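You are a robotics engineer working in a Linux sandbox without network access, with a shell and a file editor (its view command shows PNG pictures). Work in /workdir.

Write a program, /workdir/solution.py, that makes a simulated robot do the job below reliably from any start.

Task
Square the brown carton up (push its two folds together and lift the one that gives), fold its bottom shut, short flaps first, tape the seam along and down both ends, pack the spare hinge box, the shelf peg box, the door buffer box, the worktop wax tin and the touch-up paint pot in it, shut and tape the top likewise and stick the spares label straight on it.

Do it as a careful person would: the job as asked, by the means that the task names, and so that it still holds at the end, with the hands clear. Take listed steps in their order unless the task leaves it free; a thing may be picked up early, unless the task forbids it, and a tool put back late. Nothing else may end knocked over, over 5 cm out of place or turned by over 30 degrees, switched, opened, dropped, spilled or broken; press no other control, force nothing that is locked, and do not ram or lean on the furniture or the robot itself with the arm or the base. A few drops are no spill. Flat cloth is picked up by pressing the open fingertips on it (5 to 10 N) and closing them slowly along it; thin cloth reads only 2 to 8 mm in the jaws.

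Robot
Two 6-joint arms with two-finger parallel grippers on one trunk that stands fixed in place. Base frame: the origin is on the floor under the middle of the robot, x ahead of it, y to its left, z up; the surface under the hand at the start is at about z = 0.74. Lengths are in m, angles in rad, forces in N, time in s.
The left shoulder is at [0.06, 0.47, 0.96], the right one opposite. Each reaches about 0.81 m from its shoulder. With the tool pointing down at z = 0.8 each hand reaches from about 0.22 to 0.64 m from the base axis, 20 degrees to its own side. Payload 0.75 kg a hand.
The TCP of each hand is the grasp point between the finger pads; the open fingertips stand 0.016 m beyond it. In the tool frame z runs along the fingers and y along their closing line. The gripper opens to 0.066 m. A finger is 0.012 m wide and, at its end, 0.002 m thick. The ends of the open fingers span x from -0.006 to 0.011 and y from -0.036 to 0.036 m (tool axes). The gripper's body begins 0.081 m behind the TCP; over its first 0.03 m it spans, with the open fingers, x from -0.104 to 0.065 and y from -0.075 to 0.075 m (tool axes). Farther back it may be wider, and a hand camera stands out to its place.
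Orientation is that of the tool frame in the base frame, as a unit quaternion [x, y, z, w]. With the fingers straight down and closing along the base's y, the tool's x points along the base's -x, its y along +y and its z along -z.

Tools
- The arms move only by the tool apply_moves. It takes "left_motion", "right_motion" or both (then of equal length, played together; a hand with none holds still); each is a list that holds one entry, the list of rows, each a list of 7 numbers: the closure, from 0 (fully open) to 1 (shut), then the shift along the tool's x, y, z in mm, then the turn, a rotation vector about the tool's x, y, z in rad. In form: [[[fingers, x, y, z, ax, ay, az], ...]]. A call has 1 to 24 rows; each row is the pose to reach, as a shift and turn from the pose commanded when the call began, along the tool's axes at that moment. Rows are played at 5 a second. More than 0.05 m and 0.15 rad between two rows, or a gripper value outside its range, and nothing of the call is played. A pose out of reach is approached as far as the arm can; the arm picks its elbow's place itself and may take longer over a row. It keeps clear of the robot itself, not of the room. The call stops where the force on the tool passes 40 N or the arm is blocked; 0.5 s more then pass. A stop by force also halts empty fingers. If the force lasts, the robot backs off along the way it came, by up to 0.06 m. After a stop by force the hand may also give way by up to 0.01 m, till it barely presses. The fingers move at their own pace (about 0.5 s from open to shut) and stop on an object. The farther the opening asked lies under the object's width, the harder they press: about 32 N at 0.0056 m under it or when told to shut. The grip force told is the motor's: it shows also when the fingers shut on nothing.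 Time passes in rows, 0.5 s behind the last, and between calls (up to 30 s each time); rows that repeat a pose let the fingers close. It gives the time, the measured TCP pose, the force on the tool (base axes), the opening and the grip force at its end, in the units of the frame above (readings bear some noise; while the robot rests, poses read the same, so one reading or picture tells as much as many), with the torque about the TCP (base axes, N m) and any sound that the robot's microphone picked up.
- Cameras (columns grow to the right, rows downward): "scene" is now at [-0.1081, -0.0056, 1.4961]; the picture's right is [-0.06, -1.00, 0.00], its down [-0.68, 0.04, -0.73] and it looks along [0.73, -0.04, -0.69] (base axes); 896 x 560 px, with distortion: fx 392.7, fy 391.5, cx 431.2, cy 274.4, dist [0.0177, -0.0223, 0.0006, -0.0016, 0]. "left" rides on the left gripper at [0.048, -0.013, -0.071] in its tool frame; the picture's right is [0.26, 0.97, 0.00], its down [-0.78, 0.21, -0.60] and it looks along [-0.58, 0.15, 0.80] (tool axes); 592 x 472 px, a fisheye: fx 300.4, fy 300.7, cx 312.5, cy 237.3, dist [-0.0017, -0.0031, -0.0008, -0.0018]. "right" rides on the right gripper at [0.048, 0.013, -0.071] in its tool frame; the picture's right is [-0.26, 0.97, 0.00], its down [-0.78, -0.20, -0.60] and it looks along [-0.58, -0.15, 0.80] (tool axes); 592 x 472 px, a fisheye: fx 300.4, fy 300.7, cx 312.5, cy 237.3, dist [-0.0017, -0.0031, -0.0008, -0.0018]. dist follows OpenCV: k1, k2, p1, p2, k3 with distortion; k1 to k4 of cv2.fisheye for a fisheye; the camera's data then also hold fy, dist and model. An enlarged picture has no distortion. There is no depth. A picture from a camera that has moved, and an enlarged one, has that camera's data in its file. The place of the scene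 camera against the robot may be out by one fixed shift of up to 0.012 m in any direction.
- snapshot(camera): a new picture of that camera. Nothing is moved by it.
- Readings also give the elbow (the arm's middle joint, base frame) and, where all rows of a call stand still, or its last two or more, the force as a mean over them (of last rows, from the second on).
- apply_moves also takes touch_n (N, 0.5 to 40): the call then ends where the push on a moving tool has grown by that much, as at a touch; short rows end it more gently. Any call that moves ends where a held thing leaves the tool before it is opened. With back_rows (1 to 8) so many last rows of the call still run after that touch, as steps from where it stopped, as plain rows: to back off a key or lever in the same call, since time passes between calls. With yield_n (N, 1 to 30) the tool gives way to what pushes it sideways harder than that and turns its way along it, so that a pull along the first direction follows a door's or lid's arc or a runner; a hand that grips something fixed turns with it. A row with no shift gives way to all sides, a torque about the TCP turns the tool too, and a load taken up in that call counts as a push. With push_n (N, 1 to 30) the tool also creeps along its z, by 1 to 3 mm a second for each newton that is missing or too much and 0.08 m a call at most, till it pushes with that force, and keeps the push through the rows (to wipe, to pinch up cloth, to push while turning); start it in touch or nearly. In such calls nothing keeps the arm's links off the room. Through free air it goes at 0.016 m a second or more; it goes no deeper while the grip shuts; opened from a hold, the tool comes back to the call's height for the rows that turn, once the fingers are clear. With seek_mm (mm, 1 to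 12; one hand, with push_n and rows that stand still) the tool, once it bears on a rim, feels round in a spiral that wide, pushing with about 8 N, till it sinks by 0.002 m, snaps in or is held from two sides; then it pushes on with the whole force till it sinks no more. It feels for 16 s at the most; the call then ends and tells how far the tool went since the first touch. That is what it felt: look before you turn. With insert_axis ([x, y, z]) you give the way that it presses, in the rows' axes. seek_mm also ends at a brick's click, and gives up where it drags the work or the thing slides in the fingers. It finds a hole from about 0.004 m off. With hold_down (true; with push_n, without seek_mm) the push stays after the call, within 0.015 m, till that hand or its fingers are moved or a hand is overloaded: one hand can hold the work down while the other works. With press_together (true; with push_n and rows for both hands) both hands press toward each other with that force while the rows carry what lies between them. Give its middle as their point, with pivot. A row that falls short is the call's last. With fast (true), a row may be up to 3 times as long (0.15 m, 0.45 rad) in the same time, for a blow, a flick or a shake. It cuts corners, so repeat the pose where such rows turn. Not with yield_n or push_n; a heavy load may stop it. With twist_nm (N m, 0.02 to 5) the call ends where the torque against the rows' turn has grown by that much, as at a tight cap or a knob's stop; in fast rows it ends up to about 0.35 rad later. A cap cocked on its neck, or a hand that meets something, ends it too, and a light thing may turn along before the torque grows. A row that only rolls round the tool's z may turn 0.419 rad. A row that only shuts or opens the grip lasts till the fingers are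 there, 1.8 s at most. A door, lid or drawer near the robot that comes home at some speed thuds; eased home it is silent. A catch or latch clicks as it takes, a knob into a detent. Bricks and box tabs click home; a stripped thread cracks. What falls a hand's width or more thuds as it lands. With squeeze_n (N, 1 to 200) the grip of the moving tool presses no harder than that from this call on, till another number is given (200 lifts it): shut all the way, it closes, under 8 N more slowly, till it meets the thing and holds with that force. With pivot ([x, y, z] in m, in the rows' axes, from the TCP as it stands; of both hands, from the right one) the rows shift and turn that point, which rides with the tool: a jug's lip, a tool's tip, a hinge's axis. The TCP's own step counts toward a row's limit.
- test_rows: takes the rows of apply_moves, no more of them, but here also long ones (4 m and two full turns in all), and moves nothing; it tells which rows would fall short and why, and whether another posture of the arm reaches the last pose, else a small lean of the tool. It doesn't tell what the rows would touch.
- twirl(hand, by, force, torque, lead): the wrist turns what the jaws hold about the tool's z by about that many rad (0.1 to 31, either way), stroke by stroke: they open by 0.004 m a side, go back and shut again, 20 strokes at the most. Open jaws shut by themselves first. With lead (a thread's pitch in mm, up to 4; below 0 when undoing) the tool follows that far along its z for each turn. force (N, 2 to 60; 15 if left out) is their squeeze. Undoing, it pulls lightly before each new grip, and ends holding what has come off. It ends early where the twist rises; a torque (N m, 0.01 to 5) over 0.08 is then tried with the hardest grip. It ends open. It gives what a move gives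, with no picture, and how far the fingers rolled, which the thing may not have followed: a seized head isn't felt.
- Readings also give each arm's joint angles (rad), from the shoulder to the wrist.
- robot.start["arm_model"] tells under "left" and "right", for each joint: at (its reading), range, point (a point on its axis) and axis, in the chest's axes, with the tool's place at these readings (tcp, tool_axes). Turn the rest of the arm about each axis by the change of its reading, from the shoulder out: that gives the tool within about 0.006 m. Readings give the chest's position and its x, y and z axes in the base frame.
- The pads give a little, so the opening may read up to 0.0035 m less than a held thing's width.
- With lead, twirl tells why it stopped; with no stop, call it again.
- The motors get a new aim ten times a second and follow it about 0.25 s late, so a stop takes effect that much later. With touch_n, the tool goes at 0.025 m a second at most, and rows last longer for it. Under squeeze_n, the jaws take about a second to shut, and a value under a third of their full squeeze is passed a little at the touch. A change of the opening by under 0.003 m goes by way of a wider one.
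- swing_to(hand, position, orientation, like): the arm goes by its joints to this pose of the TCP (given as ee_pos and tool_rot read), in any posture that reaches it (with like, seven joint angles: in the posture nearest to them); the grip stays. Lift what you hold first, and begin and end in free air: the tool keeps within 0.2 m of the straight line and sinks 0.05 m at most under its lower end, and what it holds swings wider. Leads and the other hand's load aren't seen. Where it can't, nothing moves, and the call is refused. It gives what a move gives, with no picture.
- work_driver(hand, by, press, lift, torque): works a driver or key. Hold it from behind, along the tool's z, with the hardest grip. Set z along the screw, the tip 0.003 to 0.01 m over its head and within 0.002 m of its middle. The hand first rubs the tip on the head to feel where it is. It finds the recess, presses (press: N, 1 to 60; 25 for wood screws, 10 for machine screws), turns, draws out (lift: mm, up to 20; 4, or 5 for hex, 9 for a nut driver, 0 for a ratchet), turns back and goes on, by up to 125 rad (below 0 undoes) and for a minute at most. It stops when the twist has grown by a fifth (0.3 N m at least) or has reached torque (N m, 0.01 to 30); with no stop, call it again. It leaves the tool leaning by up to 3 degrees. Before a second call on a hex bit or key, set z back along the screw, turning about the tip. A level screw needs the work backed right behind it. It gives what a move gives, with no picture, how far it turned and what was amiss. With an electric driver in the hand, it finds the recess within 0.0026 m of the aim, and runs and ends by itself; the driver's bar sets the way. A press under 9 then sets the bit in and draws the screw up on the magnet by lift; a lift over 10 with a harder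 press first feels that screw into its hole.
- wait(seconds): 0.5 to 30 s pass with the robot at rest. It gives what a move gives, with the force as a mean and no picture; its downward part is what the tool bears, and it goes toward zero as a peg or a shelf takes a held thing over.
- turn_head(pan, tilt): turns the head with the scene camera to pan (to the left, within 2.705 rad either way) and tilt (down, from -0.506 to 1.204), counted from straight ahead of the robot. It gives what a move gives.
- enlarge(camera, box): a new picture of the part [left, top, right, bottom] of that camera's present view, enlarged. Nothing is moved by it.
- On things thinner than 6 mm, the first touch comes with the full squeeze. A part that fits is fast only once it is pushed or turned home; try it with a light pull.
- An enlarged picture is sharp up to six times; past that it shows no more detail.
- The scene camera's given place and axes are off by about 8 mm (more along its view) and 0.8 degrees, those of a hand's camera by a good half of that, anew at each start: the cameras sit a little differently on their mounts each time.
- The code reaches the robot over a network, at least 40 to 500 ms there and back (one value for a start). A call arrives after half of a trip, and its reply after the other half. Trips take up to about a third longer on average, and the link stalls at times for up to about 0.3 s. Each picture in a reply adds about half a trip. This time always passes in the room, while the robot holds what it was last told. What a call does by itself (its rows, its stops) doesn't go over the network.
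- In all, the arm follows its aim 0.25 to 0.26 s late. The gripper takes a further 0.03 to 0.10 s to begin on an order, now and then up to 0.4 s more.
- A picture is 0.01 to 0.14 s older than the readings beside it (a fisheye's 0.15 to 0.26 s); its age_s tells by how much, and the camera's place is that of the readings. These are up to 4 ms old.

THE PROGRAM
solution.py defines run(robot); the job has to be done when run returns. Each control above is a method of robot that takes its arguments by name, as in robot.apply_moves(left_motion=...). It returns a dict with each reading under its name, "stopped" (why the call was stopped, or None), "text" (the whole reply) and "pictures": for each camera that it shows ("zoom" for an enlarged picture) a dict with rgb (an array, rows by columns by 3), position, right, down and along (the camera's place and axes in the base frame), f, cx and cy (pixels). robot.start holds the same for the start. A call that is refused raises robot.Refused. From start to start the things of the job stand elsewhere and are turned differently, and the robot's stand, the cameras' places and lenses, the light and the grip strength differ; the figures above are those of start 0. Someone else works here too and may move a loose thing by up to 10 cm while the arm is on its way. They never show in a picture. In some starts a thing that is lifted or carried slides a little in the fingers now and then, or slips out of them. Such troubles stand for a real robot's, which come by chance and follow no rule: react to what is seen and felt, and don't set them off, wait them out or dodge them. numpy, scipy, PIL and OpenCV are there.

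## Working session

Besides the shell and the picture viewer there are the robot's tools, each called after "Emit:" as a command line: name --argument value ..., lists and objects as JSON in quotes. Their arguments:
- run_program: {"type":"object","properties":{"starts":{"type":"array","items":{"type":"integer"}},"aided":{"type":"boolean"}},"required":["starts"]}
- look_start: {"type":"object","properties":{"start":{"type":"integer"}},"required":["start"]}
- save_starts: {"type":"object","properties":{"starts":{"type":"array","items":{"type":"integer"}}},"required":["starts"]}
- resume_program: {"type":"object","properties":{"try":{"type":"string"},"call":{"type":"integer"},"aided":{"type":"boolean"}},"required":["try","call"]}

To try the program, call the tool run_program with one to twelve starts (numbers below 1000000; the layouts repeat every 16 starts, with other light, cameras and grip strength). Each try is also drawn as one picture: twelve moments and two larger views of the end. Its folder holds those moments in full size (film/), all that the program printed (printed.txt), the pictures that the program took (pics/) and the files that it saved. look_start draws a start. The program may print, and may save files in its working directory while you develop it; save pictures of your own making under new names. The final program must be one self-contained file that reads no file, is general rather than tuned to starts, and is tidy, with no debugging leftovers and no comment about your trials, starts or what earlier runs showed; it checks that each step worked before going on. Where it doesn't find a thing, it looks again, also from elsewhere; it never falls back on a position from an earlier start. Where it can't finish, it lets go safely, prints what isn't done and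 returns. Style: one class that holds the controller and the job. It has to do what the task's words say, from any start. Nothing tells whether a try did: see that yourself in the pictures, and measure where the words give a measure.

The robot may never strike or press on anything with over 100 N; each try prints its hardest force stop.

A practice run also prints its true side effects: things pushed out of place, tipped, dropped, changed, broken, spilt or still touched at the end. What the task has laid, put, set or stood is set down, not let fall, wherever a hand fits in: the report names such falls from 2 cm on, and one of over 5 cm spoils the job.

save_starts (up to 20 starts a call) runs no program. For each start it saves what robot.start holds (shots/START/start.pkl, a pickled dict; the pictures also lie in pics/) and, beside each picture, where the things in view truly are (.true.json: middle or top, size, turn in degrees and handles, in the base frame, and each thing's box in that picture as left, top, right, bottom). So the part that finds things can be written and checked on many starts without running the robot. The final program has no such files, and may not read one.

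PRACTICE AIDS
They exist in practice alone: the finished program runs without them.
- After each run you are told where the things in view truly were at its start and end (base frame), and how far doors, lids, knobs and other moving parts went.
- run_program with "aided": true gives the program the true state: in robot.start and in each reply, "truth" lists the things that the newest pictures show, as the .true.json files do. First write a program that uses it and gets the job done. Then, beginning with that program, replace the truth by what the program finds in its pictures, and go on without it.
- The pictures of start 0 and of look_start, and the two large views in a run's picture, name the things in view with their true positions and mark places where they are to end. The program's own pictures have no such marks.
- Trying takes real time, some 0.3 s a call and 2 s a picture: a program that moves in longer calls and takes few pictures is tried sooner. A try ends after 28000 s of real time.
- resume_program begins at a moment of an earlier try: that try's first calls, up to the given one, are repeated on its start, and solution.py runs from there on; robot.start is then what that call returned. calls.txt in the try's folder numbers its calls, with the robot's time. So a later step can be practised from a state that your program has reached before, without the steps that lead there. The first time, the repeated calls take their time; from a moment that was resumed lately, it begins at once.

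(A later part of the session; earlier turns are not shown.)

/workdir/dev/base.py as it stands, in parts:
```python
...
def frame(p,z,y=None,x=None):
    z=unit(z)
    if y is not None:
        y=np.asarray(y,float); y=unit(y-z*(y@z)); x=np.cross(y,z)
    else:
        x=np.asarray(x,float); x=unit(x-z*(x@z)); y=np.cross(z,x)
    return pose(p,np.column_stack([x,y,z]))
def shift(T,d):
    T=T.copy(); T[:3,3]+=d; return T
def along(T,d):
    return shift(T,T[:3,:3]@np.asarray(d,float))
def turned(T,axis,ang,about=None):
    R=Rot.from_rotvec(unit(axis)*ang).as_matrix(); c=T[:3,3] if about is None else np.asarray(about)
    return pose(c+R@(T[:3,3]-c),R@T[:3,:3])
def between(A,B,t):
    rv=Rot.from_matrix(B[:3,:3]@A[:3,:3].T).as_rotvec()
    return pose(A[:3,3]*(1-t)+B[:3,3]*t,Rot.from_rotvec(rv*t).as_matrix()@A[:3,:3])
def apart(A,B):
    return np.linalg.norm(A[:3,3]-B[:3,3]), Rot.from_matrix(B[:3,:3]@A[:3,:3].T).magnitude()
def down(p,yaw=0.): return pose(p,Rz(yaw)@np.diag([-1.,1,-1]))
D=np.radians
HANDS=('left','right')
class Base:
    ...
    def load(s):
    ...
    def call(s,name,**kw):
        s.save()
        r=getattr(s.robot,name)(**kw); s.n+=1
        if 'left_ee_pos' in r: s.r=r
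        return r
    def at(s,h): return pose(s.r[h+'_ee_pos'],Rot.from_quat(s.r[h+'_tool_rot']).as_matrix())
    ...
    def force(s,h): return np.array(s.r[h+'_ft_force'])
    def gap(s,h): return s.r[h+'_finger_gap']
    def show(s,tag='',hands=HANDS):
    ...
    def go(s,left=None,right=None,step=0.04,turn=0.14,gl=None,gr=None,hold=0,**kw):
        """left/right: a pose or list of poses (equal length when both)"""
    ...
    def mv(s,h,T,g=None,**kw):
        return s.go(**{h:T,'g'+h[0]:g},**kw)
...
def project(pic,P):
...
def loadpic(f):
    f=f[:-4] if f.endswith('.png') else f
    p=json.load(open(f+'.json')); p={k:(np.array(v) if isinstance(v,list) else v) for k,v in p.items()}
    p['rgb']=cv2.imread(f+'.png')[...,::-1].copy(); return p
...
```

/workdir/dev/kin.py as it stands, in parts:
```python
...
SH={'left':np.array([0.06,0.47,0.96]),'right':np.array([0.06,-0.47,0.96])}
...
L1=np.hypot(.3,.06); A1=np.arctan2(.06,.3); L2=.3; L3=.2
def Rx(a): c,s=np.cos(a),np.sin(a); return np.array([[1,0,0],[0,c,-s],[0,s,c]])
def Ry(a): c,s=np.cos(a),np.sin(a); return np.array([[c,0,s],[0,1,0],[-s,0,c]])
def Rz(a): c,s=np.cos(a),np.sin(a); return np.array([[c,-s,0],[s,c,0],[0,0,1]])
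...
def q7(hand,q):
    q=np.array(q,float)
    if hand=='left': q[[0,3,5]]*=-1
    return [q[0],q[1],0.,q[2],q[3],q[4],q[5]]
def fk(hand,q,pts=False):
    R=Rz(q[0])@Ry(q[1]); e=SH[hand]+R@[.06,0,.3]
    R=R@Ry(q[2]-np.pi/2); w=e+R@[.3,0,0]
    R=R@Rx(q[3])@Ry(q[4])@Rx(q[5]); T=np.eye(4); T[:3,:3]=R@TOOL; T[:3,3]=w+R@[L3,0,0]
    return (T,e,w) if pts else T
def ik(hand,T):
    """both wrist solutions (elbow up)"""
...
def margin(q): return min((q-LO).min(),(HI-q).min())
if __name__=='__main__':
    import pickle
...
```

Emit:
resume_program --try "014_start13" --call 16 --aided true

```text
start 13: the program ran to its end; ended at 42 s after 13 calls; force stops 2, the hardest at 41 N; side effects: none; picture: runs/015_start13/film.png
truly, at the start (base frame, m): brown carton middle [0.487, -0.142, 0.742], turned -112.0 degrees; spare hinge box middle [0.392, 0.192, 0.757], turned 100.0 degrees; brown carton inside top [0.445, -0.126, 0.828], turned -112.0 degrees; shelf peg box middle [0.338, 0.027, 0.753], turned -52.0 degrees; door buffer box middle [0.494, 0.179, 0.755], turned -62.0 degrees; worktop wax tin middle [0.37, 0.286, 0.753], turned -118.0 degrees; touch-up paint pot middle [0.48, 0.069, 0.765], turned -167.0 degrees; spares label middle [0.609, 0.121, 0.815], turned -94.0 degrees; brown carton left bottom flap middle [0.416, -0.076, 0.749], turned to 0.0 degrees (shut 90.0, open 0.0); brown carton front bottom flap middle [0.399, -0.107, 0.742], turned to 0.0 degrees (shut 90.0, open 0.0); brown carton back bottom flap middle [0.337, -0.265, 0.752], turned to 0.0 degrees (shut 90.0, open 0.0); brown carton left wall middle [0.499, -0.109, 0.749], turned to 2.0 degrees (shut 90.0, open 0.0); label feeder middle [0.635, 0.119, 0.777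], turned -94.0 degrees; brown carton back wall middle [0.424, -0.3, 0.752], turned to 178.0 degrees (shut 90.0, open 0.0); brown carton left top flap middle [0.583, -0.143, 0.749], turned to 0.0 degrees (shut 90.0, open 0.0); brown carton front top flap middle [0.574, -0.177, 0.742], turned to 0.0 degrees (shut 90.0, open 0.0)
truly, at the end (base frame, m): brown carton middle [0.575, -0.142, 0.742], turned -116.0 degrees; spare hinge box middle [0.392, 0.192, 0.757], turned 100.0 degrees; brown carton inside top [0.535, -0.122, 0.829], turned -116.0 degrees; shelf peg box middle [0.338, 0.027, 0.753], turned -52.0 degrees; door buffer box middle [0.494, 0.179, 0.755], turned -62.0 degrees; worktop wax tin middle [0.37, 0.286, 0.753], turned -118.0 degrees; touch-up paint pot middle [0.48, 0.069, 0.765], turned -167.0 degrees; spares label middle [0.609, 0.121, 0.815], turned -94.0 degrees; brown carton left bottom flap middle [0.51, -0.07, 0.748], turned to 0.2 degrees (shut 90.0, open 0.0); brown carton front bottom flap middle [0.491, -0.1, 0.742], turned to 0.1 degrees (shut 90.0, open 0.0); brown carton left wall middle [0.591, -0.11, 0.749], turned to 2.0 degrees (shut 90.0, open 0.0); brown carton back bottom flap middle [0.415, -0.252, 0.752], turned to -0.0 degrees (shut 90.0, open 0.0); brown carton right bottom flap middle [0.403, -0.285, 0.745], turned to 0.1 degrees (shut 90.0, open 0.0); brown carton left top flap middle [0.671, -0.151, 0.749], turned to -0.8 degrees (shut 90.0, open 0.0); brown carton back wall middle [0.499, -0.294, 0.752], turned to 178.0 degrees (shut 90.0, open 0.0); brown carton front top flap middle [0.659, -0.184, 0.742], turned to -0.2 degrees (shut 90.0, open 0.0)
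truly, parts that move: brown carton left bottom flap turns from 90 (shut) to 0 (open) degrees: 0 at the start, 0 to 11.2 on the way, 0.2 at the end; brown carton front bottom flap turns from 90 (shut) to 0 (open) degrees: 0 at the start, -11.1 to 0.1 on the way, 0.1 at the end; brown carton back bottom flap turns from 90 (shut) to 0 (open) degrees: 0 at the start, -8.7 to 0 on the way, -0 at the end; brown carton left wall turns from 90 (shut) to 0 (open) degrees: 2 at the start, 2 to 2 on the way, 2 at the end; brown carton back wall turns from 90 (shut) to 0 (open) degrees: 178 at the start, 178 to 178 on the way, 178 at the end; brown carton left top flap turns from 90 (shut) to 0 (open) degrees: 0 at the start, -1.2 to 0 on the way, -0.8 at the end; brown carton front top flap turns from 90 (shut) to 0 (open) degrees: 0 at the start, -0.2 to 1 on the way, -0.2 at the end; brown carton back top flap turns from 90 (shut) to 0 (open) degrees: 0 at the start, 0 to 0 on the way, 0 at the end
rr [0. 0. 0.] 0.0d F[ 0.9 -7.1 -6.7] gap 0.0661 // 3.38 times; it has an f, cx and cy of its own
[1 t=21.9] arc 45 | l [ 0.393 -0.084  0.782] err [15.  4. 11.] 1.6d F[-4.8 13.  25.5] gap 0.0 | r [ 0.3   -0.336  0.879] err [-7. -5. -6.] 1.7d F[ -3.3 -14.   -7.7] gap 0.0661 // stops so far: 1, the hardest at 40 N
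   truth front bottom:-9.9 left bottom:10 right bottom:8.2 back bottom:-8.2 left wall:2 back wall:178 left top:-0.5 front top:1 ([0.517, -0.149, 0.772], -114.0, 12) inside [0.488, -0.117, 0.859]
[4 t=24.2] arc 70 | l [ 0.433 -0.06   0.79 ] err [55. 29. 19.] 5.1d F[ 0.6 19.7 27.8] gap 0.0 | r [ 0.325 -0.294  0.908] err [ -8. -19. -16.] 3.6d F[-10.1 -27.4  -1.7] gap 0.0662 // stops so far: 1, the hardest at 40 N
   truth front bottom:-11.1 left bottom:11.2 right bottom:8.6 back bottom:-8.7 left wall:2 back wall:178 left top:-0.5 front top:1 ([0.553, -0.134, 0.78], -118.0, 16) inside [0.53, -0.095, 0.867]
[6 t=25.8] arc 90 | l [ 0.459 -0.045  0.799] err [81. 43. 27.] 7.6d F[ 1.4 -1.2  0.5] gap 0.0 | r [ 0.346 -0.26   0.918] err [0. 0. 0.] 0.0d F[ 1.4  0.5 -1. ] gap 0.0661 STOP stopped in row 3 (left hand): the force on the tool passed its limit at 41 N (the readings are from after the stop); the commanded pose is now the measured one // stops so far: 2, the hardest at 41 N
   truth left bottom:0.2 front bottom:0.1 left wall:2 back bottom:-0 right bottom:0.1 back wall:178 left top:-0.8 front top:-0.2 ([0.575, -0.142, 0.742], -116.0, 0) inside [0.535, -0.122, 0.829]
[8 t=27.7] arc 105 | l [ 0.459 -0.045  0.798] err [81. 43. 27.] 7.6d F[ 0.2 -1.  -0.2] gap 0.0 | r [ 0.369 -0.187  0.929] err [-5. -6.  0.] 0.4d F[-1.4 -0.5  0.5] gap 0.0661 // stops so far: 2, the hardest at 41 N
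   truth left bottom:0.2 front bottom:0.1 left wall:2 back bottom:-0 right bottom:0.1 left top:-0.8 back wall:178 front top:-0.2 ([0.575, -0.142, 0.742], -116.0, 0) inside [0.535, -0.122, 0.829]
[10 t=30.4] off | l [ 0.458 -0.045  0.798] err [81. 43. 26.] 7.6d F[ 0.8 -1.   1.3] gap 0.0 | r [ 0.341 -0.254  0.959] err [-1.  1.  0.] 0.9d F[1.7 0.1 0.1] gap 0.0661 // stops so far: 2, the hardest at 41 N
   truth left bottom:0.2 front bottom:0.1 left wall:2 back bottom:-0 right bottom:0.1 left top:-0.8 back wall:178 front top:-0.2 ([0.575, -0.142, 0.742], -116.0, 0) inside [0.535, -0.122, 0.829]
   truth left bottom:0.2 front bottom:0.1 left wall:2 back bottom:-0 right bottom:0.1 left top:-0.8 back wall:178 front top:-0.2 ([0.575, -0.142, 0.742], -116.0, 0) inside [0.535, -0.122, 0.829]
```

```bash
cd /workdir; head -c 1500 runs/015_start13/printed.txt; cat runs/015_start13/calls.txt | head -20; ls runs/015_start13 runs/015_start13/pics; python3 dev/mont.py last film 4 400
```

```text
state /workdir/runs/014_start13/state.pkl 0.0637
[0 t=20.4] start | l [ 0.377 -0.088  0.772] err [0. 0. 0.] 0.0d F[-6.7 10.6 19.2] gap 0.0 | r [ 0.294 -0.362  0.836] err [0. 0. 0.] 0.0d F[ 0.9 -7.1 -6.7] gap 0.0661 // 3.38 times; it has an f, cx and cy of its own
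[1 t=21.9] arc 45 | l [ 0.393 -0.084  0.782] err [15.  4. 11.] 1.6d F[-4.8 13.  25.5] gap 0.0 | r [ 0.3   -0.336  0.879] err [-7. -5. -6.] 1.7d F[ -3.3 -14.   -7.7] gap 0.0661 // stops so far: 1, the hardest at 40 N
   truth front bottom:-9.9 left bottom:10 right bottom:8.2 back bottom:-8.2 left wall:2 back wall:178 left top:-0.5 front top:1 ([0.517, -0.149, 0.772], -114.0, 12) inside [0.488, -0.117, 0.859]
[4 t=24.2] arc 70 | l [ 0.433 -0.06   0.79 ] err [55. 29. 19.] 5.1d F[ 0.6 19.7 27.8] gap 0.0 | r [ 0.325 -0.294  0.908] err [ -8. -19. -16.] 3.6d F[-10.1 -27.4  -1.7] gap 0.0662 // stops so far: 1, the hardest at 40 N
   truth front bottom:-11.1 left bottom:11.2 right bottom:8.6 back bottom:-8.7 left wall:2 back wall:178 left top:-0.5 front top:1 ([0.553, -0.134, 0.78], -118.0, 16) inside [0.53, -0.095, 0.867]
[6 t=25.8] arc 90 | l [ 0.459 -0.045  0.799] err [81. 43. 27.] 7.6d F[ 1.4 -1.2  0.5] gap 0.0 | r [ 0.346 -0.26   0.918] err [0. 0. 0.] 0.0d F[ 1.4  0.5 -1. ] gap 0.0661 STOP stopped in row 3 (left hand): the force on the tool passed its limit at 41 N (the readings are from after the stop); the commanded pose is now the measured one // stops so far: 2, the hardest at 41 N
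   truth left bottom:0.2 front bott1 2.6 s swing_to
2 4.0 s swing_to
3 5.3 s apply_moves
4 6.8 s apply_moves
5 9.5 s apply_moves
6 10.4 s apply_moves
7 12.2 s apply_moves
8 14.6 s apply_moves
9 15.9 s apply_moves
10 16.9 s apply_moves
11 17.0 s snapshot
12 17.2 s enlarge
13 18.6 s apply_moves
14 18.7 s enlarge
15 20.3 s apply_moves
16 20.4 s enlarge
17 21.9 s apply_moves
18 22.0 s snapshot
19 22.2 s enlarge
20 24.2 s apply_moves
runs/015_start13:
calls.txt
film
film.png
pics
printed.txt
solution.py
state.pkl

runs/015_start13/pics:
020_zoom.json
020_zoom.png
023_scene.json
023_scene.png
024_zoom.json
024_zoom.png
026_zoom.json
026_zoom.png
028_zoom.json
028_zoom.png
031_zoom.json
031_zoom.png
033_zoom.json
033_zoom.png
036_zoom.json
036_zoom.png
/workdir/runs/015_start13 12 (1600, 750)
```

View /workdir/tmp/m.png

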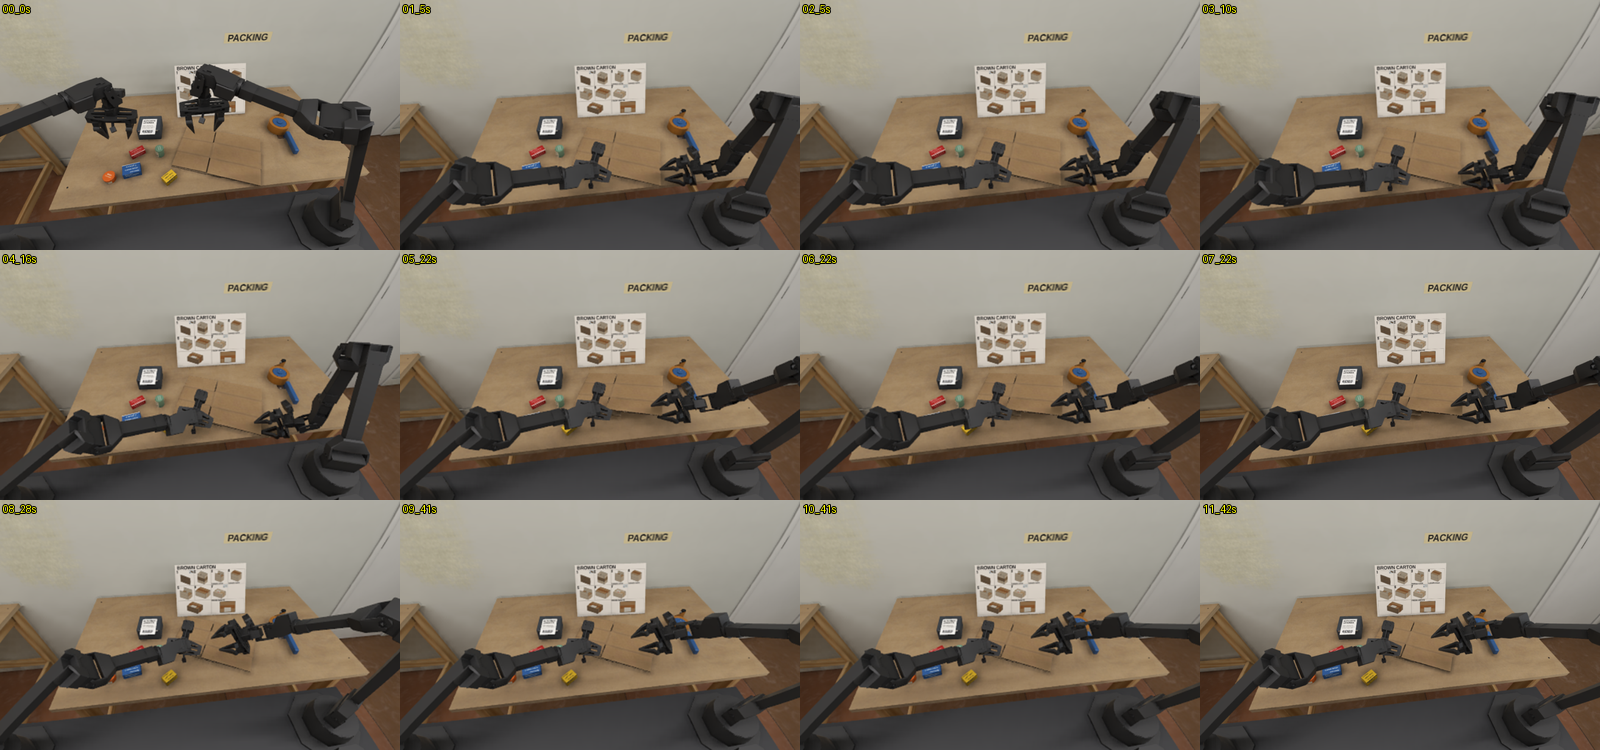

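```bash
cd /workdir; cat > dev/layouts.py <<'E'
import json,glob,numpy as np,cv2,pickle
def truth(s):
    o={}
    for f in sorted(glob.glob(f'/workdir/shots/{s}/pics/000_*.true.json')):
        d=json.load(open(f))
        for t in (d if isinstance(d,list) else d.get('things',d)): o[t['name']]=t
    return o
if __name__=='__main__':
  from base import *
  tiles=[]
  for s in range(16):
    T=truth(s); pic=loadpic(f'/workdir/shots/{s}/pics/000_scene')
    res=0.003; xs=np.arange(0.95,0.1,-res); ys=np.arange(0.5,-0.85,-res)
    P=np.stack([xs[:,None]+0*ys,0*xs[:,None]+ys,0.74+0*xs[:,None]*ys],-1)
    uv=project(pic,P.reshape(-1,3)).reshape(len(xs),len(ys),2).astype(np.float32)
    im=cv2.remap(pic['rgb'],uv[...,0],uv[...,1],cv2.INTER_LINEAR)
    px=lambda p:(int((0.5-p[1])/res),int((0.95-p[0])/res))
    for x in (0.2,0.4,0.6,0.8): im[int((0.95-x)/res),::5]=255
    for y in (-0.6,-0.4,-0.2,0,0.2,0.4): im[::5,int((0.5-y)/res)]=255
    for n,t in T.items():
        if 'size' in t and 'centre' in t and n!='spares label':
            c=np.array(t['centre'][:2]); a=np.array([np.cos(D(t['yaw'])),np.sin(D(t['yaw']))]); b=np.array([-a[1],a[0]]); w,h=np.array(t['size'][:2])/2
            if n=='brown carton': c=c+0.085*a; w,h=0.205,0.1345
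            cv2.polylines(im,[np.array([px(c+i*w*a+j*h*b) for i,j in((1,1),(1,-1),(-1,-1),(-1,1))])],True,(0,255,255),1)
    cv2.putText(im,str(s),(3,18),0,0.6,(255,255,0),2); tiles.append(im)
  cv2.imwrite('/workdir/tmp/m.png',np.vstack([np.hstack(tiles[i:i+4]) for i in range(0,16,4)])[...,::-1])
E
cd dev; python3 layouts.py
```

```text
(no output)
```

View /workdir/tmp/m.png

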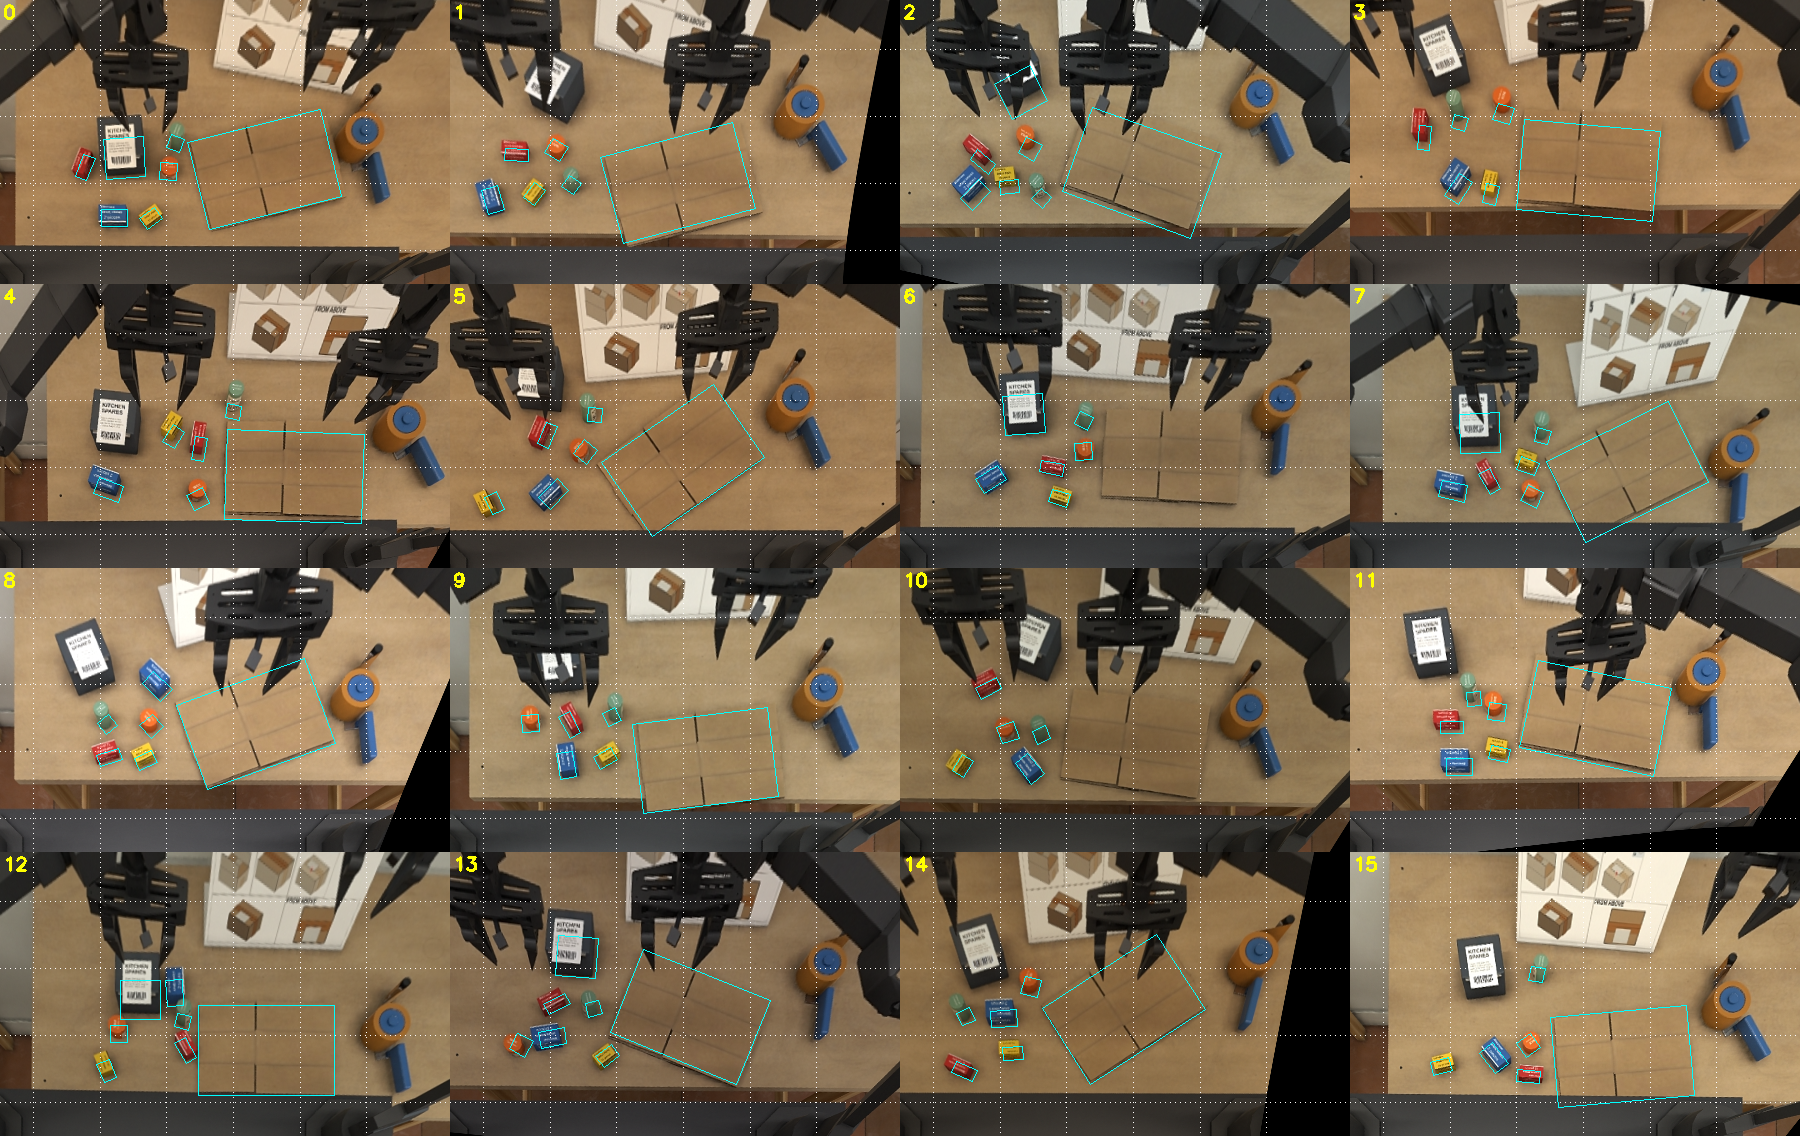

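```bash
cd /workdir; cat > solution.py <<'E'
import sys; sys.path.insert(0,'/workdir/dev')
from base import *
Z=np.array([0,0,1.])
def run(robot):
    s=Base(robot); rng=np.random.default_rng(1); log=[]
    home={'left':np.array([0.36,0.28,1.03]),'right':np.array([0.36,-0.28,1.03])}
    s.go(down(home['left']),down(home['right']))
    def ok(h,T):
        q=min(ik(h,T),key=lambda q:np.abs(q-s.q(h)).sum(),default=None)
        p=T[:3,3]
        return q is not None and margin(q)>0.15 and q[4]>0.35 and q[2]>0.45 and 0.22<p[0]<0.52 and 0.17<abs(p[1])<0.65 and 0.93<p[2]<1.15 and T[2,2]<-0.5 and abs(q[5])<2.3
    for i in range(150):
        tg={}
        sc=[1,1,0.3,0.1,0.03][i%5]
        for h in HANDS:
            while True:
                T=shift(s.cmd[h],rng.normal(size=3)*0.07*sc); T=turned(T,rng.normal(size=3),rng.normal()*0.45*sc)
                if ok(h,T): break
            tg[h]=T
        s.go(tg['left'],tg['right'],step=[0.04,0.01][i%2],turn=[0.14,0.05][i%2])
        log.append({h:(s.cmd[h].copy(),s.q(h),s.at(h),s.force(h),np.array(s.r[h+'_moment'])) for h in HANDS})
        if s.r['stopped']: s.show()
        if i%15==14:
            s.call('wait',seconds=3); log.append({h:(s.cmd[h].copy(),s.q(h),s.at(h),s.force(h),np.array(s.r[h+'_moment'])) for h in HANDS})
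    pickle.dump(log,open('log.pkl','wb'))
E
```

```text
(no output)
```

Emit:
run_program --starts '[13]' --aided true

```text
start 13: the program ran to its end; ended at 280 s after 161 calls; force stops 0; side effects: none; picture: runs/016_start13/film.png
truly, at the start (base frame, m): brown carton middle [0.487, -0.142, 0.742], turned -112.0 degrees; spare hinge box middle [0.392, 0.192, 0.757], turned 100.0 degrees; brown carton inside top [0.445, -0.126, 0.828], turned -112.0 degrees; shelf peg box middle [0.338, 0.027, 0.753], turned -52.0 degrees; door buffer box middle [0.494, 0.179, 0.755], turned -62.0 degrees; worktop wax tin middle [0.37, 0.286, 0.753], turned -118.0 degrees; touch-up paint pot middle [0.48, 0.069, 0.765], turned -167.0 degrees; spares label middle [0.609, 0.121, 0.815], turned -94.0 degrees; brown carton left bottom flap middle [0.416, -0.076, 0.749], turned to 0.0 degrees (shut 90.0, open 0.0); brown carton front bottom flap middle [0.399, -0.107, 0.742], turned to 0.0 degrees (shut 90.0, open 0.0); brown carton back bottom flap middle [0.337, -0.265, 0.752], turned to 0.0 degrees (shut 90.0, open 0.0); brown carton left wall middle [0.499, -0.109, 0.749], turned to 2.0 degrees (shut 90.0, open 0.0); label feeder middle [0.635, 0.119, 0.777], turned -94.0 degrees; brown carton back wall middle [0.424, -0.3, 0.752], turned to 178.0 degrees (shut 90.0, open 0.0); brown carton left top flap middle [0.583, -0.143, 0.749], turned to 0.0 degrees (shut 90.0, open 0.0); brown carton front top flap middle [0.574, -0.177, 0.742], turned to 0.0 degrees (shut 90.0, open 0.0)
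truly, at the end (base frame, m): brown carton middle [0.487, -0.142, 0.742], turned -112.0 degrees; spare hinge box middle [0.392, 0.192, 0.757], turned 100.0 degrees; brown carton inside top [0.445, -0.126, 0.828], turned -112.0 degrees; shelf peg box middle [0.338, 0.027, 0.753], turned -52.0 degrees; door buffer box middle [0.494, 0.179, 0.755], turned -62.0 degrees; worktop wax tin middle [0.37, 0.286, 0.753], turned -118.0 degrees; touch-up paint pot middle [0.48, 0.069, 0.765], turned -167.0 degrees; spares label middle [0.609, 0.121, 0.815], turned -94.0 degrees; brown carton back wall middle [0.424, -0.3, 0.752], turned to 178.0 degrees (shut 90.0, open 0.0); brown carton back bottom flap middle [0.337, -0.265, 0.752], turned to 0.0 degrees (shut 90.0, open 0.0); brown carton back top flap middle [0.511, -0.335, 0.752], turned to 0.0 degrees (shut 90.0, open 0.0); brown carton front bottom flap middle [0.399, -0.107, 0.742], turned to 0.0 degrees (shut 90.0, open 0.0); brown carton left wall middle [0.499, -0.109, 0.749], turned to 2.0 degrees (shut 90.0, open 0.0); brown carton left bottom flap middle [0.416, -0.076, 0.749], turned to 0.0 degrees (shut 90.0, open 0.0); brown carton front top flap middle [0.574, -0.177, 0.742], turned to 0.0 degrees (shut 90.0, open 0.0); brown carton left top flap middle [0.583, -0.143, 0.749], turned to 0.0 degrees (shut 90.0, open 0.0)
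truly, parts that move: brown carton left bottom flap turns from 90 (shut) to 0 (open) degrees: 0 at the start, 0 to 0 on the way, 0 at the end; brown carton front bottom flap turns from 90 (shut) to 0 (open) degrees: 0 at the start, 0 to 0 on the way, 0 at the end; brown carton back bottom flap turns from 90 (shut) to 0 (open) degrees: 0 at the start, 0 to 0 on the way, 0 at the end; brown carton left wall turns from 90 (shut) to 0 (open) degrees: 2 at the start, 2 to 2 on the way, 2 at the end; brown carton back wall turns from 90 (shut) to 0 (open) degrees: 178 at the start, 178 to 178 on the way, 178 at the end; brown carton left top flap turns from 90 (shut) to 0 (open) degrees: 0 at the start, 0 to 0 on the way, 0 at the end; brown carton front top flap turns from 90 (shut) to 0 (open) degrees: 0 at the start, 0 to 0 on the way, 0 at the end; brown carton back top flap turns from 90 (shut) to 0 (open) degrees: 0 at the start, 0 to 0 on the way, 0 at the end
```

```bash
cd /workdir; python3 -c "import matplotlib; print(matplotlib.__version__)"; cat > dev/lag.py <<'E'
from base import *
log=pickle.load(open(sys.argv[1],'rb'))
def jac(h,q):
    T=fk(h,q); J=np.zeros((6,6))
    for j in range(6):
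        d=np.zeros(6); d[j]=1e-6; U=fk(h,q+d); J[:3,j]=(U[:3,3]-T[:3,3])/1e-6; J[3:,j]=Rot.from_matrix(U[:3,:3]@T[:3,:3].T).as_rotvec()/1e-6
    return J
tiles=[]
def scatter(x,y,t,xr=None):
    im=np.full((200,300,3),255,np.uint8); xr=xr or np.abs(x).max(); yr=np.abs(y).max()
    im[100]=200; im[:,150]=200
    for a,b in zip(x,y): cv2.circle(im,(int(150+145*np.clip(a/xr,-1,1)),int(100-95*b/yr)),2,(200,0,0),-1)
    cv2.putText(im,f'{t} x{xr:.3f} y{yr:.3f}',(2,12),0,0.4,(0,0,0)); return im
rows=[]
for h in HANDS:
    qc=np.array([min(ik(h,l[h][0]),key=lambda q:np.abs(q-l[h][1]).sum()) for l in log]); qm=np.array([l[h][1] for l in log])
    tau=np.array([jac(h,l[h][1]).T@np.r_[l[h][3],l[h][4]] for l in log])
    e=qm-qc; dq=np.diff(qc,axis=0)
    print(h,'pos err rms',np.sqrt(np.mean([(l[h][2][:3,3]-l[h][0][:3,3])**2 for l in log],0))*1000,'mean',np.mean([(l[h][2][:3,3]-l[h][0][:3,3]) for l in log],0)*1000)
    print('fk err',np.abs([fk(h,l[h][1])[:3,3]-l[h][2][:3,3] for l in log]).max(0))
    rows.append(np.hstack([scatter(dq[:,j],e[1:,j],f'{h[0]}{j} e/dq',0.2) for j in range(6)]))
    rows.append(np.hstack([scatter(e[:,j],tau[:,j],f'{h[0]}{j} tau/e') for j in range(6)]))
cv2.imwrite('/workdir/tmp/m.png',np.vstack(rows))
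E
cd dev; python3 lag.py ../runs/016_start13/log.pkl
```

```text
left pos err rms [2.052  1.8939 3.7779] mean [-0.6142 -0.3828 -2.479 ]
fk err [0.0009 0.0008 0.0011]
right pos err rms [2.2441 2.1276 4.8871] mean [-0.6344  0.1469 -3.5468]
fk err [0.0009 0.0007 0.0011]Traceback (most recent call last):
  File "<string>", line 1, in <module>
    import matplotlib; print(matplotlib.__version__)
    ^^^^^^^^^^^^^^^^^
ModuleNotFoundError: No module named 'matplotlib'
```

View /workdir/tmp/m.png

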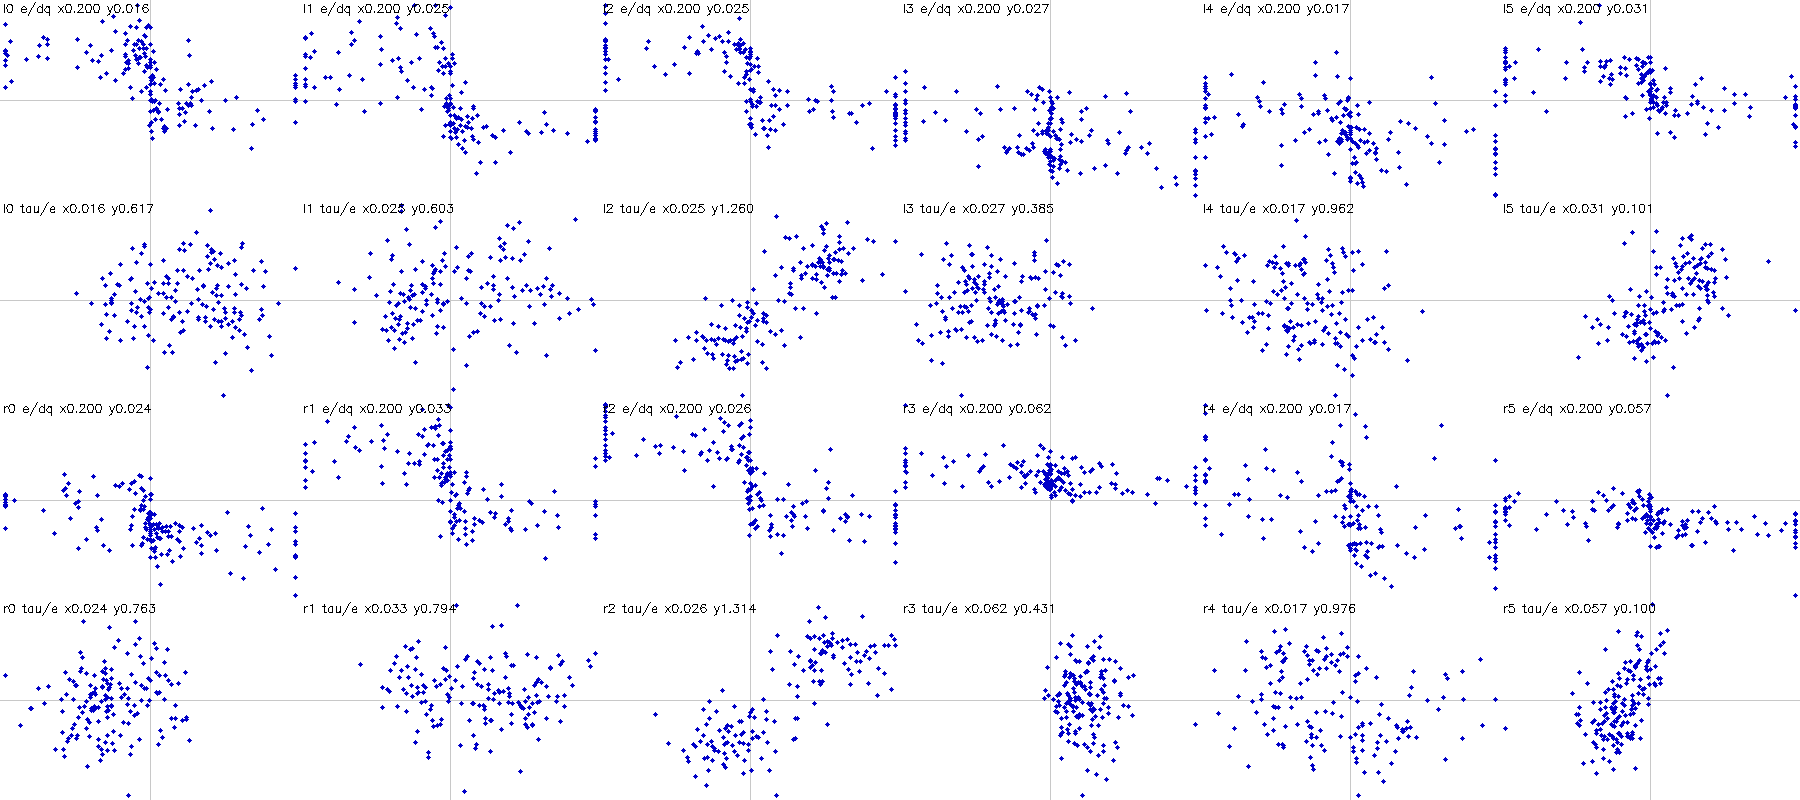

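```bash
cd /workdir; cat > dev/lag2.py <<'E'
from base import *
from scipy.optimize import least_squares
log=pickle.load(open(sys.argv[1],'rb'))
def jac(h,q):
    T=fk(h,q); J=np.zeros((6,6))
    for j in range(6):
        d=np.zeros(6); d[j]=1e-6; U=fk(h,q+d); J[:3,j]=(U[:3,3]-T[:3,3])/1e-6; J[3:,j]=Rot.from_matrix(U[:3,:3]@T[:3,:3].T).as_rotvec()/1e-6
    return J
for h in HANDS:
    qm=np.array([l[h][1] for l in log]); Tc=[l[h][0] for l in log]
    # path samples
    path=[]; 
    for i in range(1,len(log)):
        path.append([min(ik(h,between(Tc[i-1],Tc[i],t)),key=lambda q:np.abs(q-qm[i]).sum()) for t in np.linspace(0,1,6)[1:]])
    path=np.array(path); J=np.array([jac(h,q) for q in qm]); Ji=np.linalg.inv(J)
    G=np.array([[J[i][2,j] for j in range(6)] for i in range(len(qm))])
    W=[]
    for q in qm:
        T,e,w=fk(h,q,True); r=lambda p:np.hypot(*(p-SH[h])[:2]); W.append([r(w),r(w)-np.sin(q[1]+A1)*L1,np.sin(q[1]+A1)*L1])
    W=np.array(W); P=np.array([T[:3,3] for T in Tc])
    def model(x):
        f=np.abs(x[:6]); off=x[6:12]; g=x[12:]
        tw=np.hstack([off[:3]+np.cross(off[3:],P-P[0]),np.tile(off[3:],(len(P),1))]); dq=np.einsum('nij,nj->ni',Ji,tw)
        sag=np.zeros_like(qm); sag[:,1]=g[0]*W[:,0]+g[1]*W[:,2]-g[5]*G[:,1]; sag[:,2]=g[2]*W[:,1]-g[6]*G[:,2]; sag[:,3]=-g[3]*G[:,3]; sag[:,4]=-g[4]*G[:,4]
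        out=[]
        for i in range(1,len(qm)):
            q=qm[i-1].copy()
            for k in range(5):
                t=(k+1)/5; c=path[i-1,k]+(dq+sag)[i]*t+(dq+sag)[i-1]*(1-t); q=np.clip(q,c-f,c+f)
            out.append(q-qm[i])
        return np.array(out)
    r=least_squares(lambda x:model(x).ravel(),np.r_[np.full(6,0.005),np.zeros(13)],diff_step=1e-3,x_scale=0.01,loss='soft_l1',f_scale=0.002)
    e=model(r.x); print(h,'fric',r.x[:6],'off',r.x[6:12],'g',r.x[12:]); print(' res joint',e.std(0),'tcp mm',np.einsum('nij,nj->ni',J[1:],e).std(0)*1000)
    print(' by step', e[0::2].std(0), e[1::2].std(0))
    k=[i for i in range(1,len(log)) if np.allclose(Tc[i],Tc[i-1])]; print(' creep',np.abs([qm[i]-qm[i-1] for i in k]).mean(0))
E
cd dev; time python3 lag2.py ../runs/016_start13/log.pkl
```

```text
left fric [0.0049 0.0097 0.0079 0.0034 0.0033 0.0061] off [ 0.0003 -0.0001  0.0052 -0.0148 -0.0153  0.0008] g [0.011  0.0297 0.0236 0.0515 0.0283 0.0184 0.0066]
 res joint [0.0024 0.0038 0.0035 0.0026 0.0032 0.0035] tcp mm [0.726  0.7028 1.0014 2.6605 3.4427 2.7342]
 by step [0.0024 0.0043 0.004  0.0027 0.0033 0.0032] [0.0022 0.0031 0.003  0.0026 0.0031 0.0038]
 creep [0.0006 0.0006 0.0015 0.0015 0.0011 0.0008]
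right fric [0.0054 0.0104 0.0099 0.004  0.0033 0.0063] off [ 0.     -0.0002  0.0072  0.0189 -0.014   0.0006] g [0.0281 0.0149 0.0184 0.0368 0.0217 0.0089 0.0096]
 res joint [0.0022 0.0031 0.0036 0.003  0.0029 0.0033] tcp mm [0.7864 0.7535 0.9253 2.9226 3.0036 2.5601]
 by step [0.002  0.0032 0.0036 0.0033 0.0028 0.0036] [0.0024 0.0031 0.0036 0.0028 0.0029 0.003 ]
 creep [0.0002 0.0009 0.0017 0.0003 0.0003 0.0004]
real	0m3.855s
user	0m5.288s
sys	0m0.087s
```

```bash
cd /workdir; cat > dev/ctl.py <<'E'
from base import *
import re
Z=np.array([0,0,1.])
FRIC=np.array([0.0050,0.0098,0.0088,0.0036,0.0032,0.006])
def sag(h,q):
    T,e,w=fk(h,q,True); r=lambda p:np.hypot(*(p-SH[h])[:2]); p=T[:3,3]
    up=r(e)*np.sign(np.sin(q[1]+A1)); rad=np.array([np.cos(q[0]),np.sin(q[0]),0]); tip=(p-w)
    R=Rz(q[0])@Ry(q[1]+q[2]-np.pi/2); a3=R[:,0]; a4=R@Rx(q[3])[:,1]
    return np.array([0,0.0195*r(w)+0.022*up+0.0136*((p-SH[h])@rad),0.021*(r(w)-up)+0.008*((p-e)@rad),-0.044*np.cross(a3,tip)[2],-0.025*np.cross(a4,tip)[2],0])
class Ctl(Base):
    def __init__(s,robot,resume=None):
        s.robot=robot; s.r=robot.start; s.n=0; s.st={}; s.truth={}
        if resume and s.r['clock']>0:
            s.n=resume[1]; f=glob.glob(f'/workdir/runs/{resume[0]}*/state.pkl')[0]; st={}
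            with open(f,'rb') as fh:
                while True:
                    try: k,v=pickle.load(fh); st[k]=v
                    except Exception: break
            for k in sorted(st):
                if k<s.n:
                    with open('state.pkl','ab') as g: pickle.dump((k,st[k]),g)
            s.__dict__.update(pickle.loads(st[s.n]))
        else:
            s.aim={h:s.at(h) for h in HANDS}; s.qa={h:s.q(h) for h in HANDS}; s.lead={h:np.zeros(6) for h in HANDS}
            s.cmd={h:fk(h,s.q(h)-sag(h,s.q(h))) for h in HANDS}; s.grip={h:0. for h in HANDS}
            s.settruth(s.r)
    def settruth(s,r):
        if isinstance(r.get('truth'),list): s.truth={t['name']:t for t in r['truth']}
    def save(s):
        with open('state.pkl','ab') as f: pickle.dump((s.n,pickle.dumps({k:v for k,v in s.__dict__.items() if k not in('robot','r','n')})),f)
    def call(s,name,**kw):
        s.save(); s.n+=1
        r=getattr(s.robot,name)(**kw)
        if 'left_ee_pos' in r: s.r=r
        return r
    def solve(s,h,T,near):
        q=min(ik(h,T),key=lambda q:np.abs(q-near).sum(),default=None)
        if q is None: raise RuntimeError(f'{h} cannot reach {T[:3,3]} z {T[:3,2]}')
        if margin(q)<0: print('WARN limit',h,q)
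        return q
    def swing(s,h,T,like=None):
        sol=[q for q in ik(h,T) if margin(q)>0]
        if not sol: raise RuntimeError(f'{h} cannot swing to {T[:3,3]} {ik(h,T)}')
        q=min(sol,key=lambda q:np.abs(q-(s.q(h) if like is None else like)).sum()); C=fk(h,q-sag(h,q))
        s.call('swing_to',hand=h,position=C[:3,3].tolist(),orientation=Rot.from_matrix(C[:3,:3]).as_quat().tolist(),like=[float(v) for v in q7(h,q)])
        s.cmd[h]=C; s.aim[h]=T.copy(); s.qa[h]=q; s.lead[h]=np.zeros(6); s.save()
    def show(s,tag='',hands=HANDS):
        o=f'[{s.n}] {tag}'
        for h in hands:
            e=s.at(h)[:3,3]-s.aim[h][:3,3]
            o+=f' | {h[0]} {s.at(h)[:3,3].round(3)} e{(e*1000).round(1)} {np.degrees(apart(s.at(h),s.aim[h])[1]):.1f}d F{s.force(h).round(0)} g{s.gap(h)*1000:.1f}'
        if s.r.get('stopped'): o+=' STOP '+str(s.r['stopped'])[:(30 if 'as much as was asked' in s.r['stopped'] else 200)]
        for l in s.r['text'].split('\n'):
            if not l.startswith(('stopped in','clock','left_','right_','chest','head pan','left joints','right joints','stops so')) and 'f, cx and cy' not in l: o+=' // '+l
        print(o)
    def go(s,left=None,right=None,step=0.03,turn=0.11,gl=None,gr=None,hold=0,**kw):
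        P={h:([p] if isinstance(p,np.ndarray) else list(p)) for h,p in zip(HANDS,(left,right)) if p is not None}
        for h,g in zip(HANDS,(gl,gr)):
            if g is not None:
                s.grip[h]=g
                if h not in P: P[h]=[s.aim[h]]
        n=max(len(p) for p in P.values())
        for h in P: P[h]=P[h]+[P[h][-1]]*(n-len(P[h]))
        rows={h:[] for h in P}; last={h:s.aim[h] for h in P}
        for i in range(n):
            k=1
            for h in P:
                d,a=apart(last[h],P[h][i]); k=max(k,int(np.ceil(d/step-1e-6)),int(np.ceil(a/turn-1e-6)))
            for h in P:
                rows[h]+=[between(last[h],P[h][i],(j+1)/k) for j in range(k)]; last[h]=P[h][i]
        for h in P: rows[h]+=[rows[h][-1]]*hold
        plan={}
        for h in P:
            q,lead=s.qa[h],s.lead[h]; plan[h]=[]
            for T in rows[h]:
                q2=s.solve(h,T,q); lead=np.clip(lead+(q2-q)*4,-FRIC,FRIC); q=q2
                if np.abs(q2-s.qa[h] if not plan[h] else q2-plan[h][-1][1]).max()>0.6: print('WARN jump',h,q2)
                plan[h].append((T,q,lead,fk(h,q+lead-sag(h,q))))
        N=len(next(iter(rows.values())))
        for a in range(0,N,24):
            args={}
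            for h in P:
                inv=np.linalg.inv(s.cmd[h]); L=[]
                for p in plan[h][a:a+24]:
                    d=inv@p[3]; L.append([float(s.grip[h]),*(d[:3,3]*1000).tolist(),*Rot.from_matrix(d[:3,:3]).as_rotvec().tolist()])
                args[h+'_motion']=[L]
            r=s.call('apply_moves',**args,**kw)
            if r['stopped']:
                for h in P: s.aim[h]=s.at(h); s.qa[h]=s.q(h); s.lead[h]=np.zeros(6); s.cmd[h]=s.at(h)
                s.show('stopped'); s.save(); return False
            for h in P: s.aim[h],s.qa[h],s.lead[h],s.cmd[h]=plan[h][a:a+24][-1]
            s.save()
        return True
    def by(s,h,d,**kw): return s.mv(h,shift(s.aim[h],d),**kw)
    def land(s,h,depth=0.012,lift=0.001):
        """sink past the surface, come back to rest just over it"""
        T=s.aim[h]; s.by(h,-depth*Z,step=0.005); z=s.at(h)[2,3]; s.show('land',[h])
        T=T.copy(); T[2,3]=z+lift; s.mv(h,T,step=0.005); return z
def tip(p,z,y,off=0): T=frame(p,z,y=y); return along(T,[0,off,-0.016])
def carton(s):
    t=s.truth['brown carton']; yaw=D(t['yaw']); a=np.array([np.cos(yaw),np.sin(yaw),0]); return np.array([*t['centre'][:2],0.74]),a,np.array([-a[1],a[0],0])
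E
cat > solution.py <<'E'
import sys; sys.path.insert(0,'/workdir/dev')
from ctl import *
def run(robot):
    s=Ctl(robot); C,a,b=carton(s)
    tl=D(30); tr=D(58)
    L=tip(C-0.008*a-0.15*b,-Z*np.cos(tl)+b*np.sin(tl),-a); R=tip(C+0.305*a-0.10*b,-Z*np.cos(tr)-a*np.sin(tr),Z,0.034)
    s.swing('right',shift(R,[0,0,0.15])); s.swing('left',shift(L,[0,0,0.15])); s.show('sw')
    s.go(shift(L,[0,0,0.03]),shift(R,[0,0,0.03]),gl=1); s.show('over')
    s.go(shift(L,[0,0,0.004]),shift(R,[0,0,0.002]),step=0.01); s.show('near')
    s.land('left',lift=0.0015); s.land('right',lift=0.002); s.show('landed')
    s.by('right',-0.032*a,step=0.004); s.show('push',['right'])
    s.by('left',0.030*b,step=0.004); s.show('in',['left'])
    s.by('left',-0.018*Z,step=0.004); s.show('down',['left'])
    R=s.aim['right']; th0=D(2)
    def arc(t): return shift(R,0.17*((np.cos(t)-np.cos(th0))*a+(np.sin(t)-np.sin(th0))*Z))
    last=2
    for th in (12,25):
        s.mv('right',[arc(D(x)) for x in np.linspace(last,th,4)[1:]],step=0.02); last=th; s.show('arc %d'%th)
        s.look(C+0.08*a+0.05*Z)
    if s.truth['brown carton left wall']['now']<10: return
    for th in (10,45,25,70,90,105,70):
        s.mv('right',[arc(D(x)) for x in np.linspace(last,th,4)[1:]],step=0.02); last=th; s.show('arc %d'%th)
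        s.look(C+0.08*a+0.05*Z)
    s.by('right',0.08*a+0.03*Z,step=0.01); s.show('off')
    s.look(C+0.08*a+0.05*Z)
    s.call('wait',seconds=10)
    s.look(C+0.08*a+0.05*Z)
E
```

```text
(no output)
```

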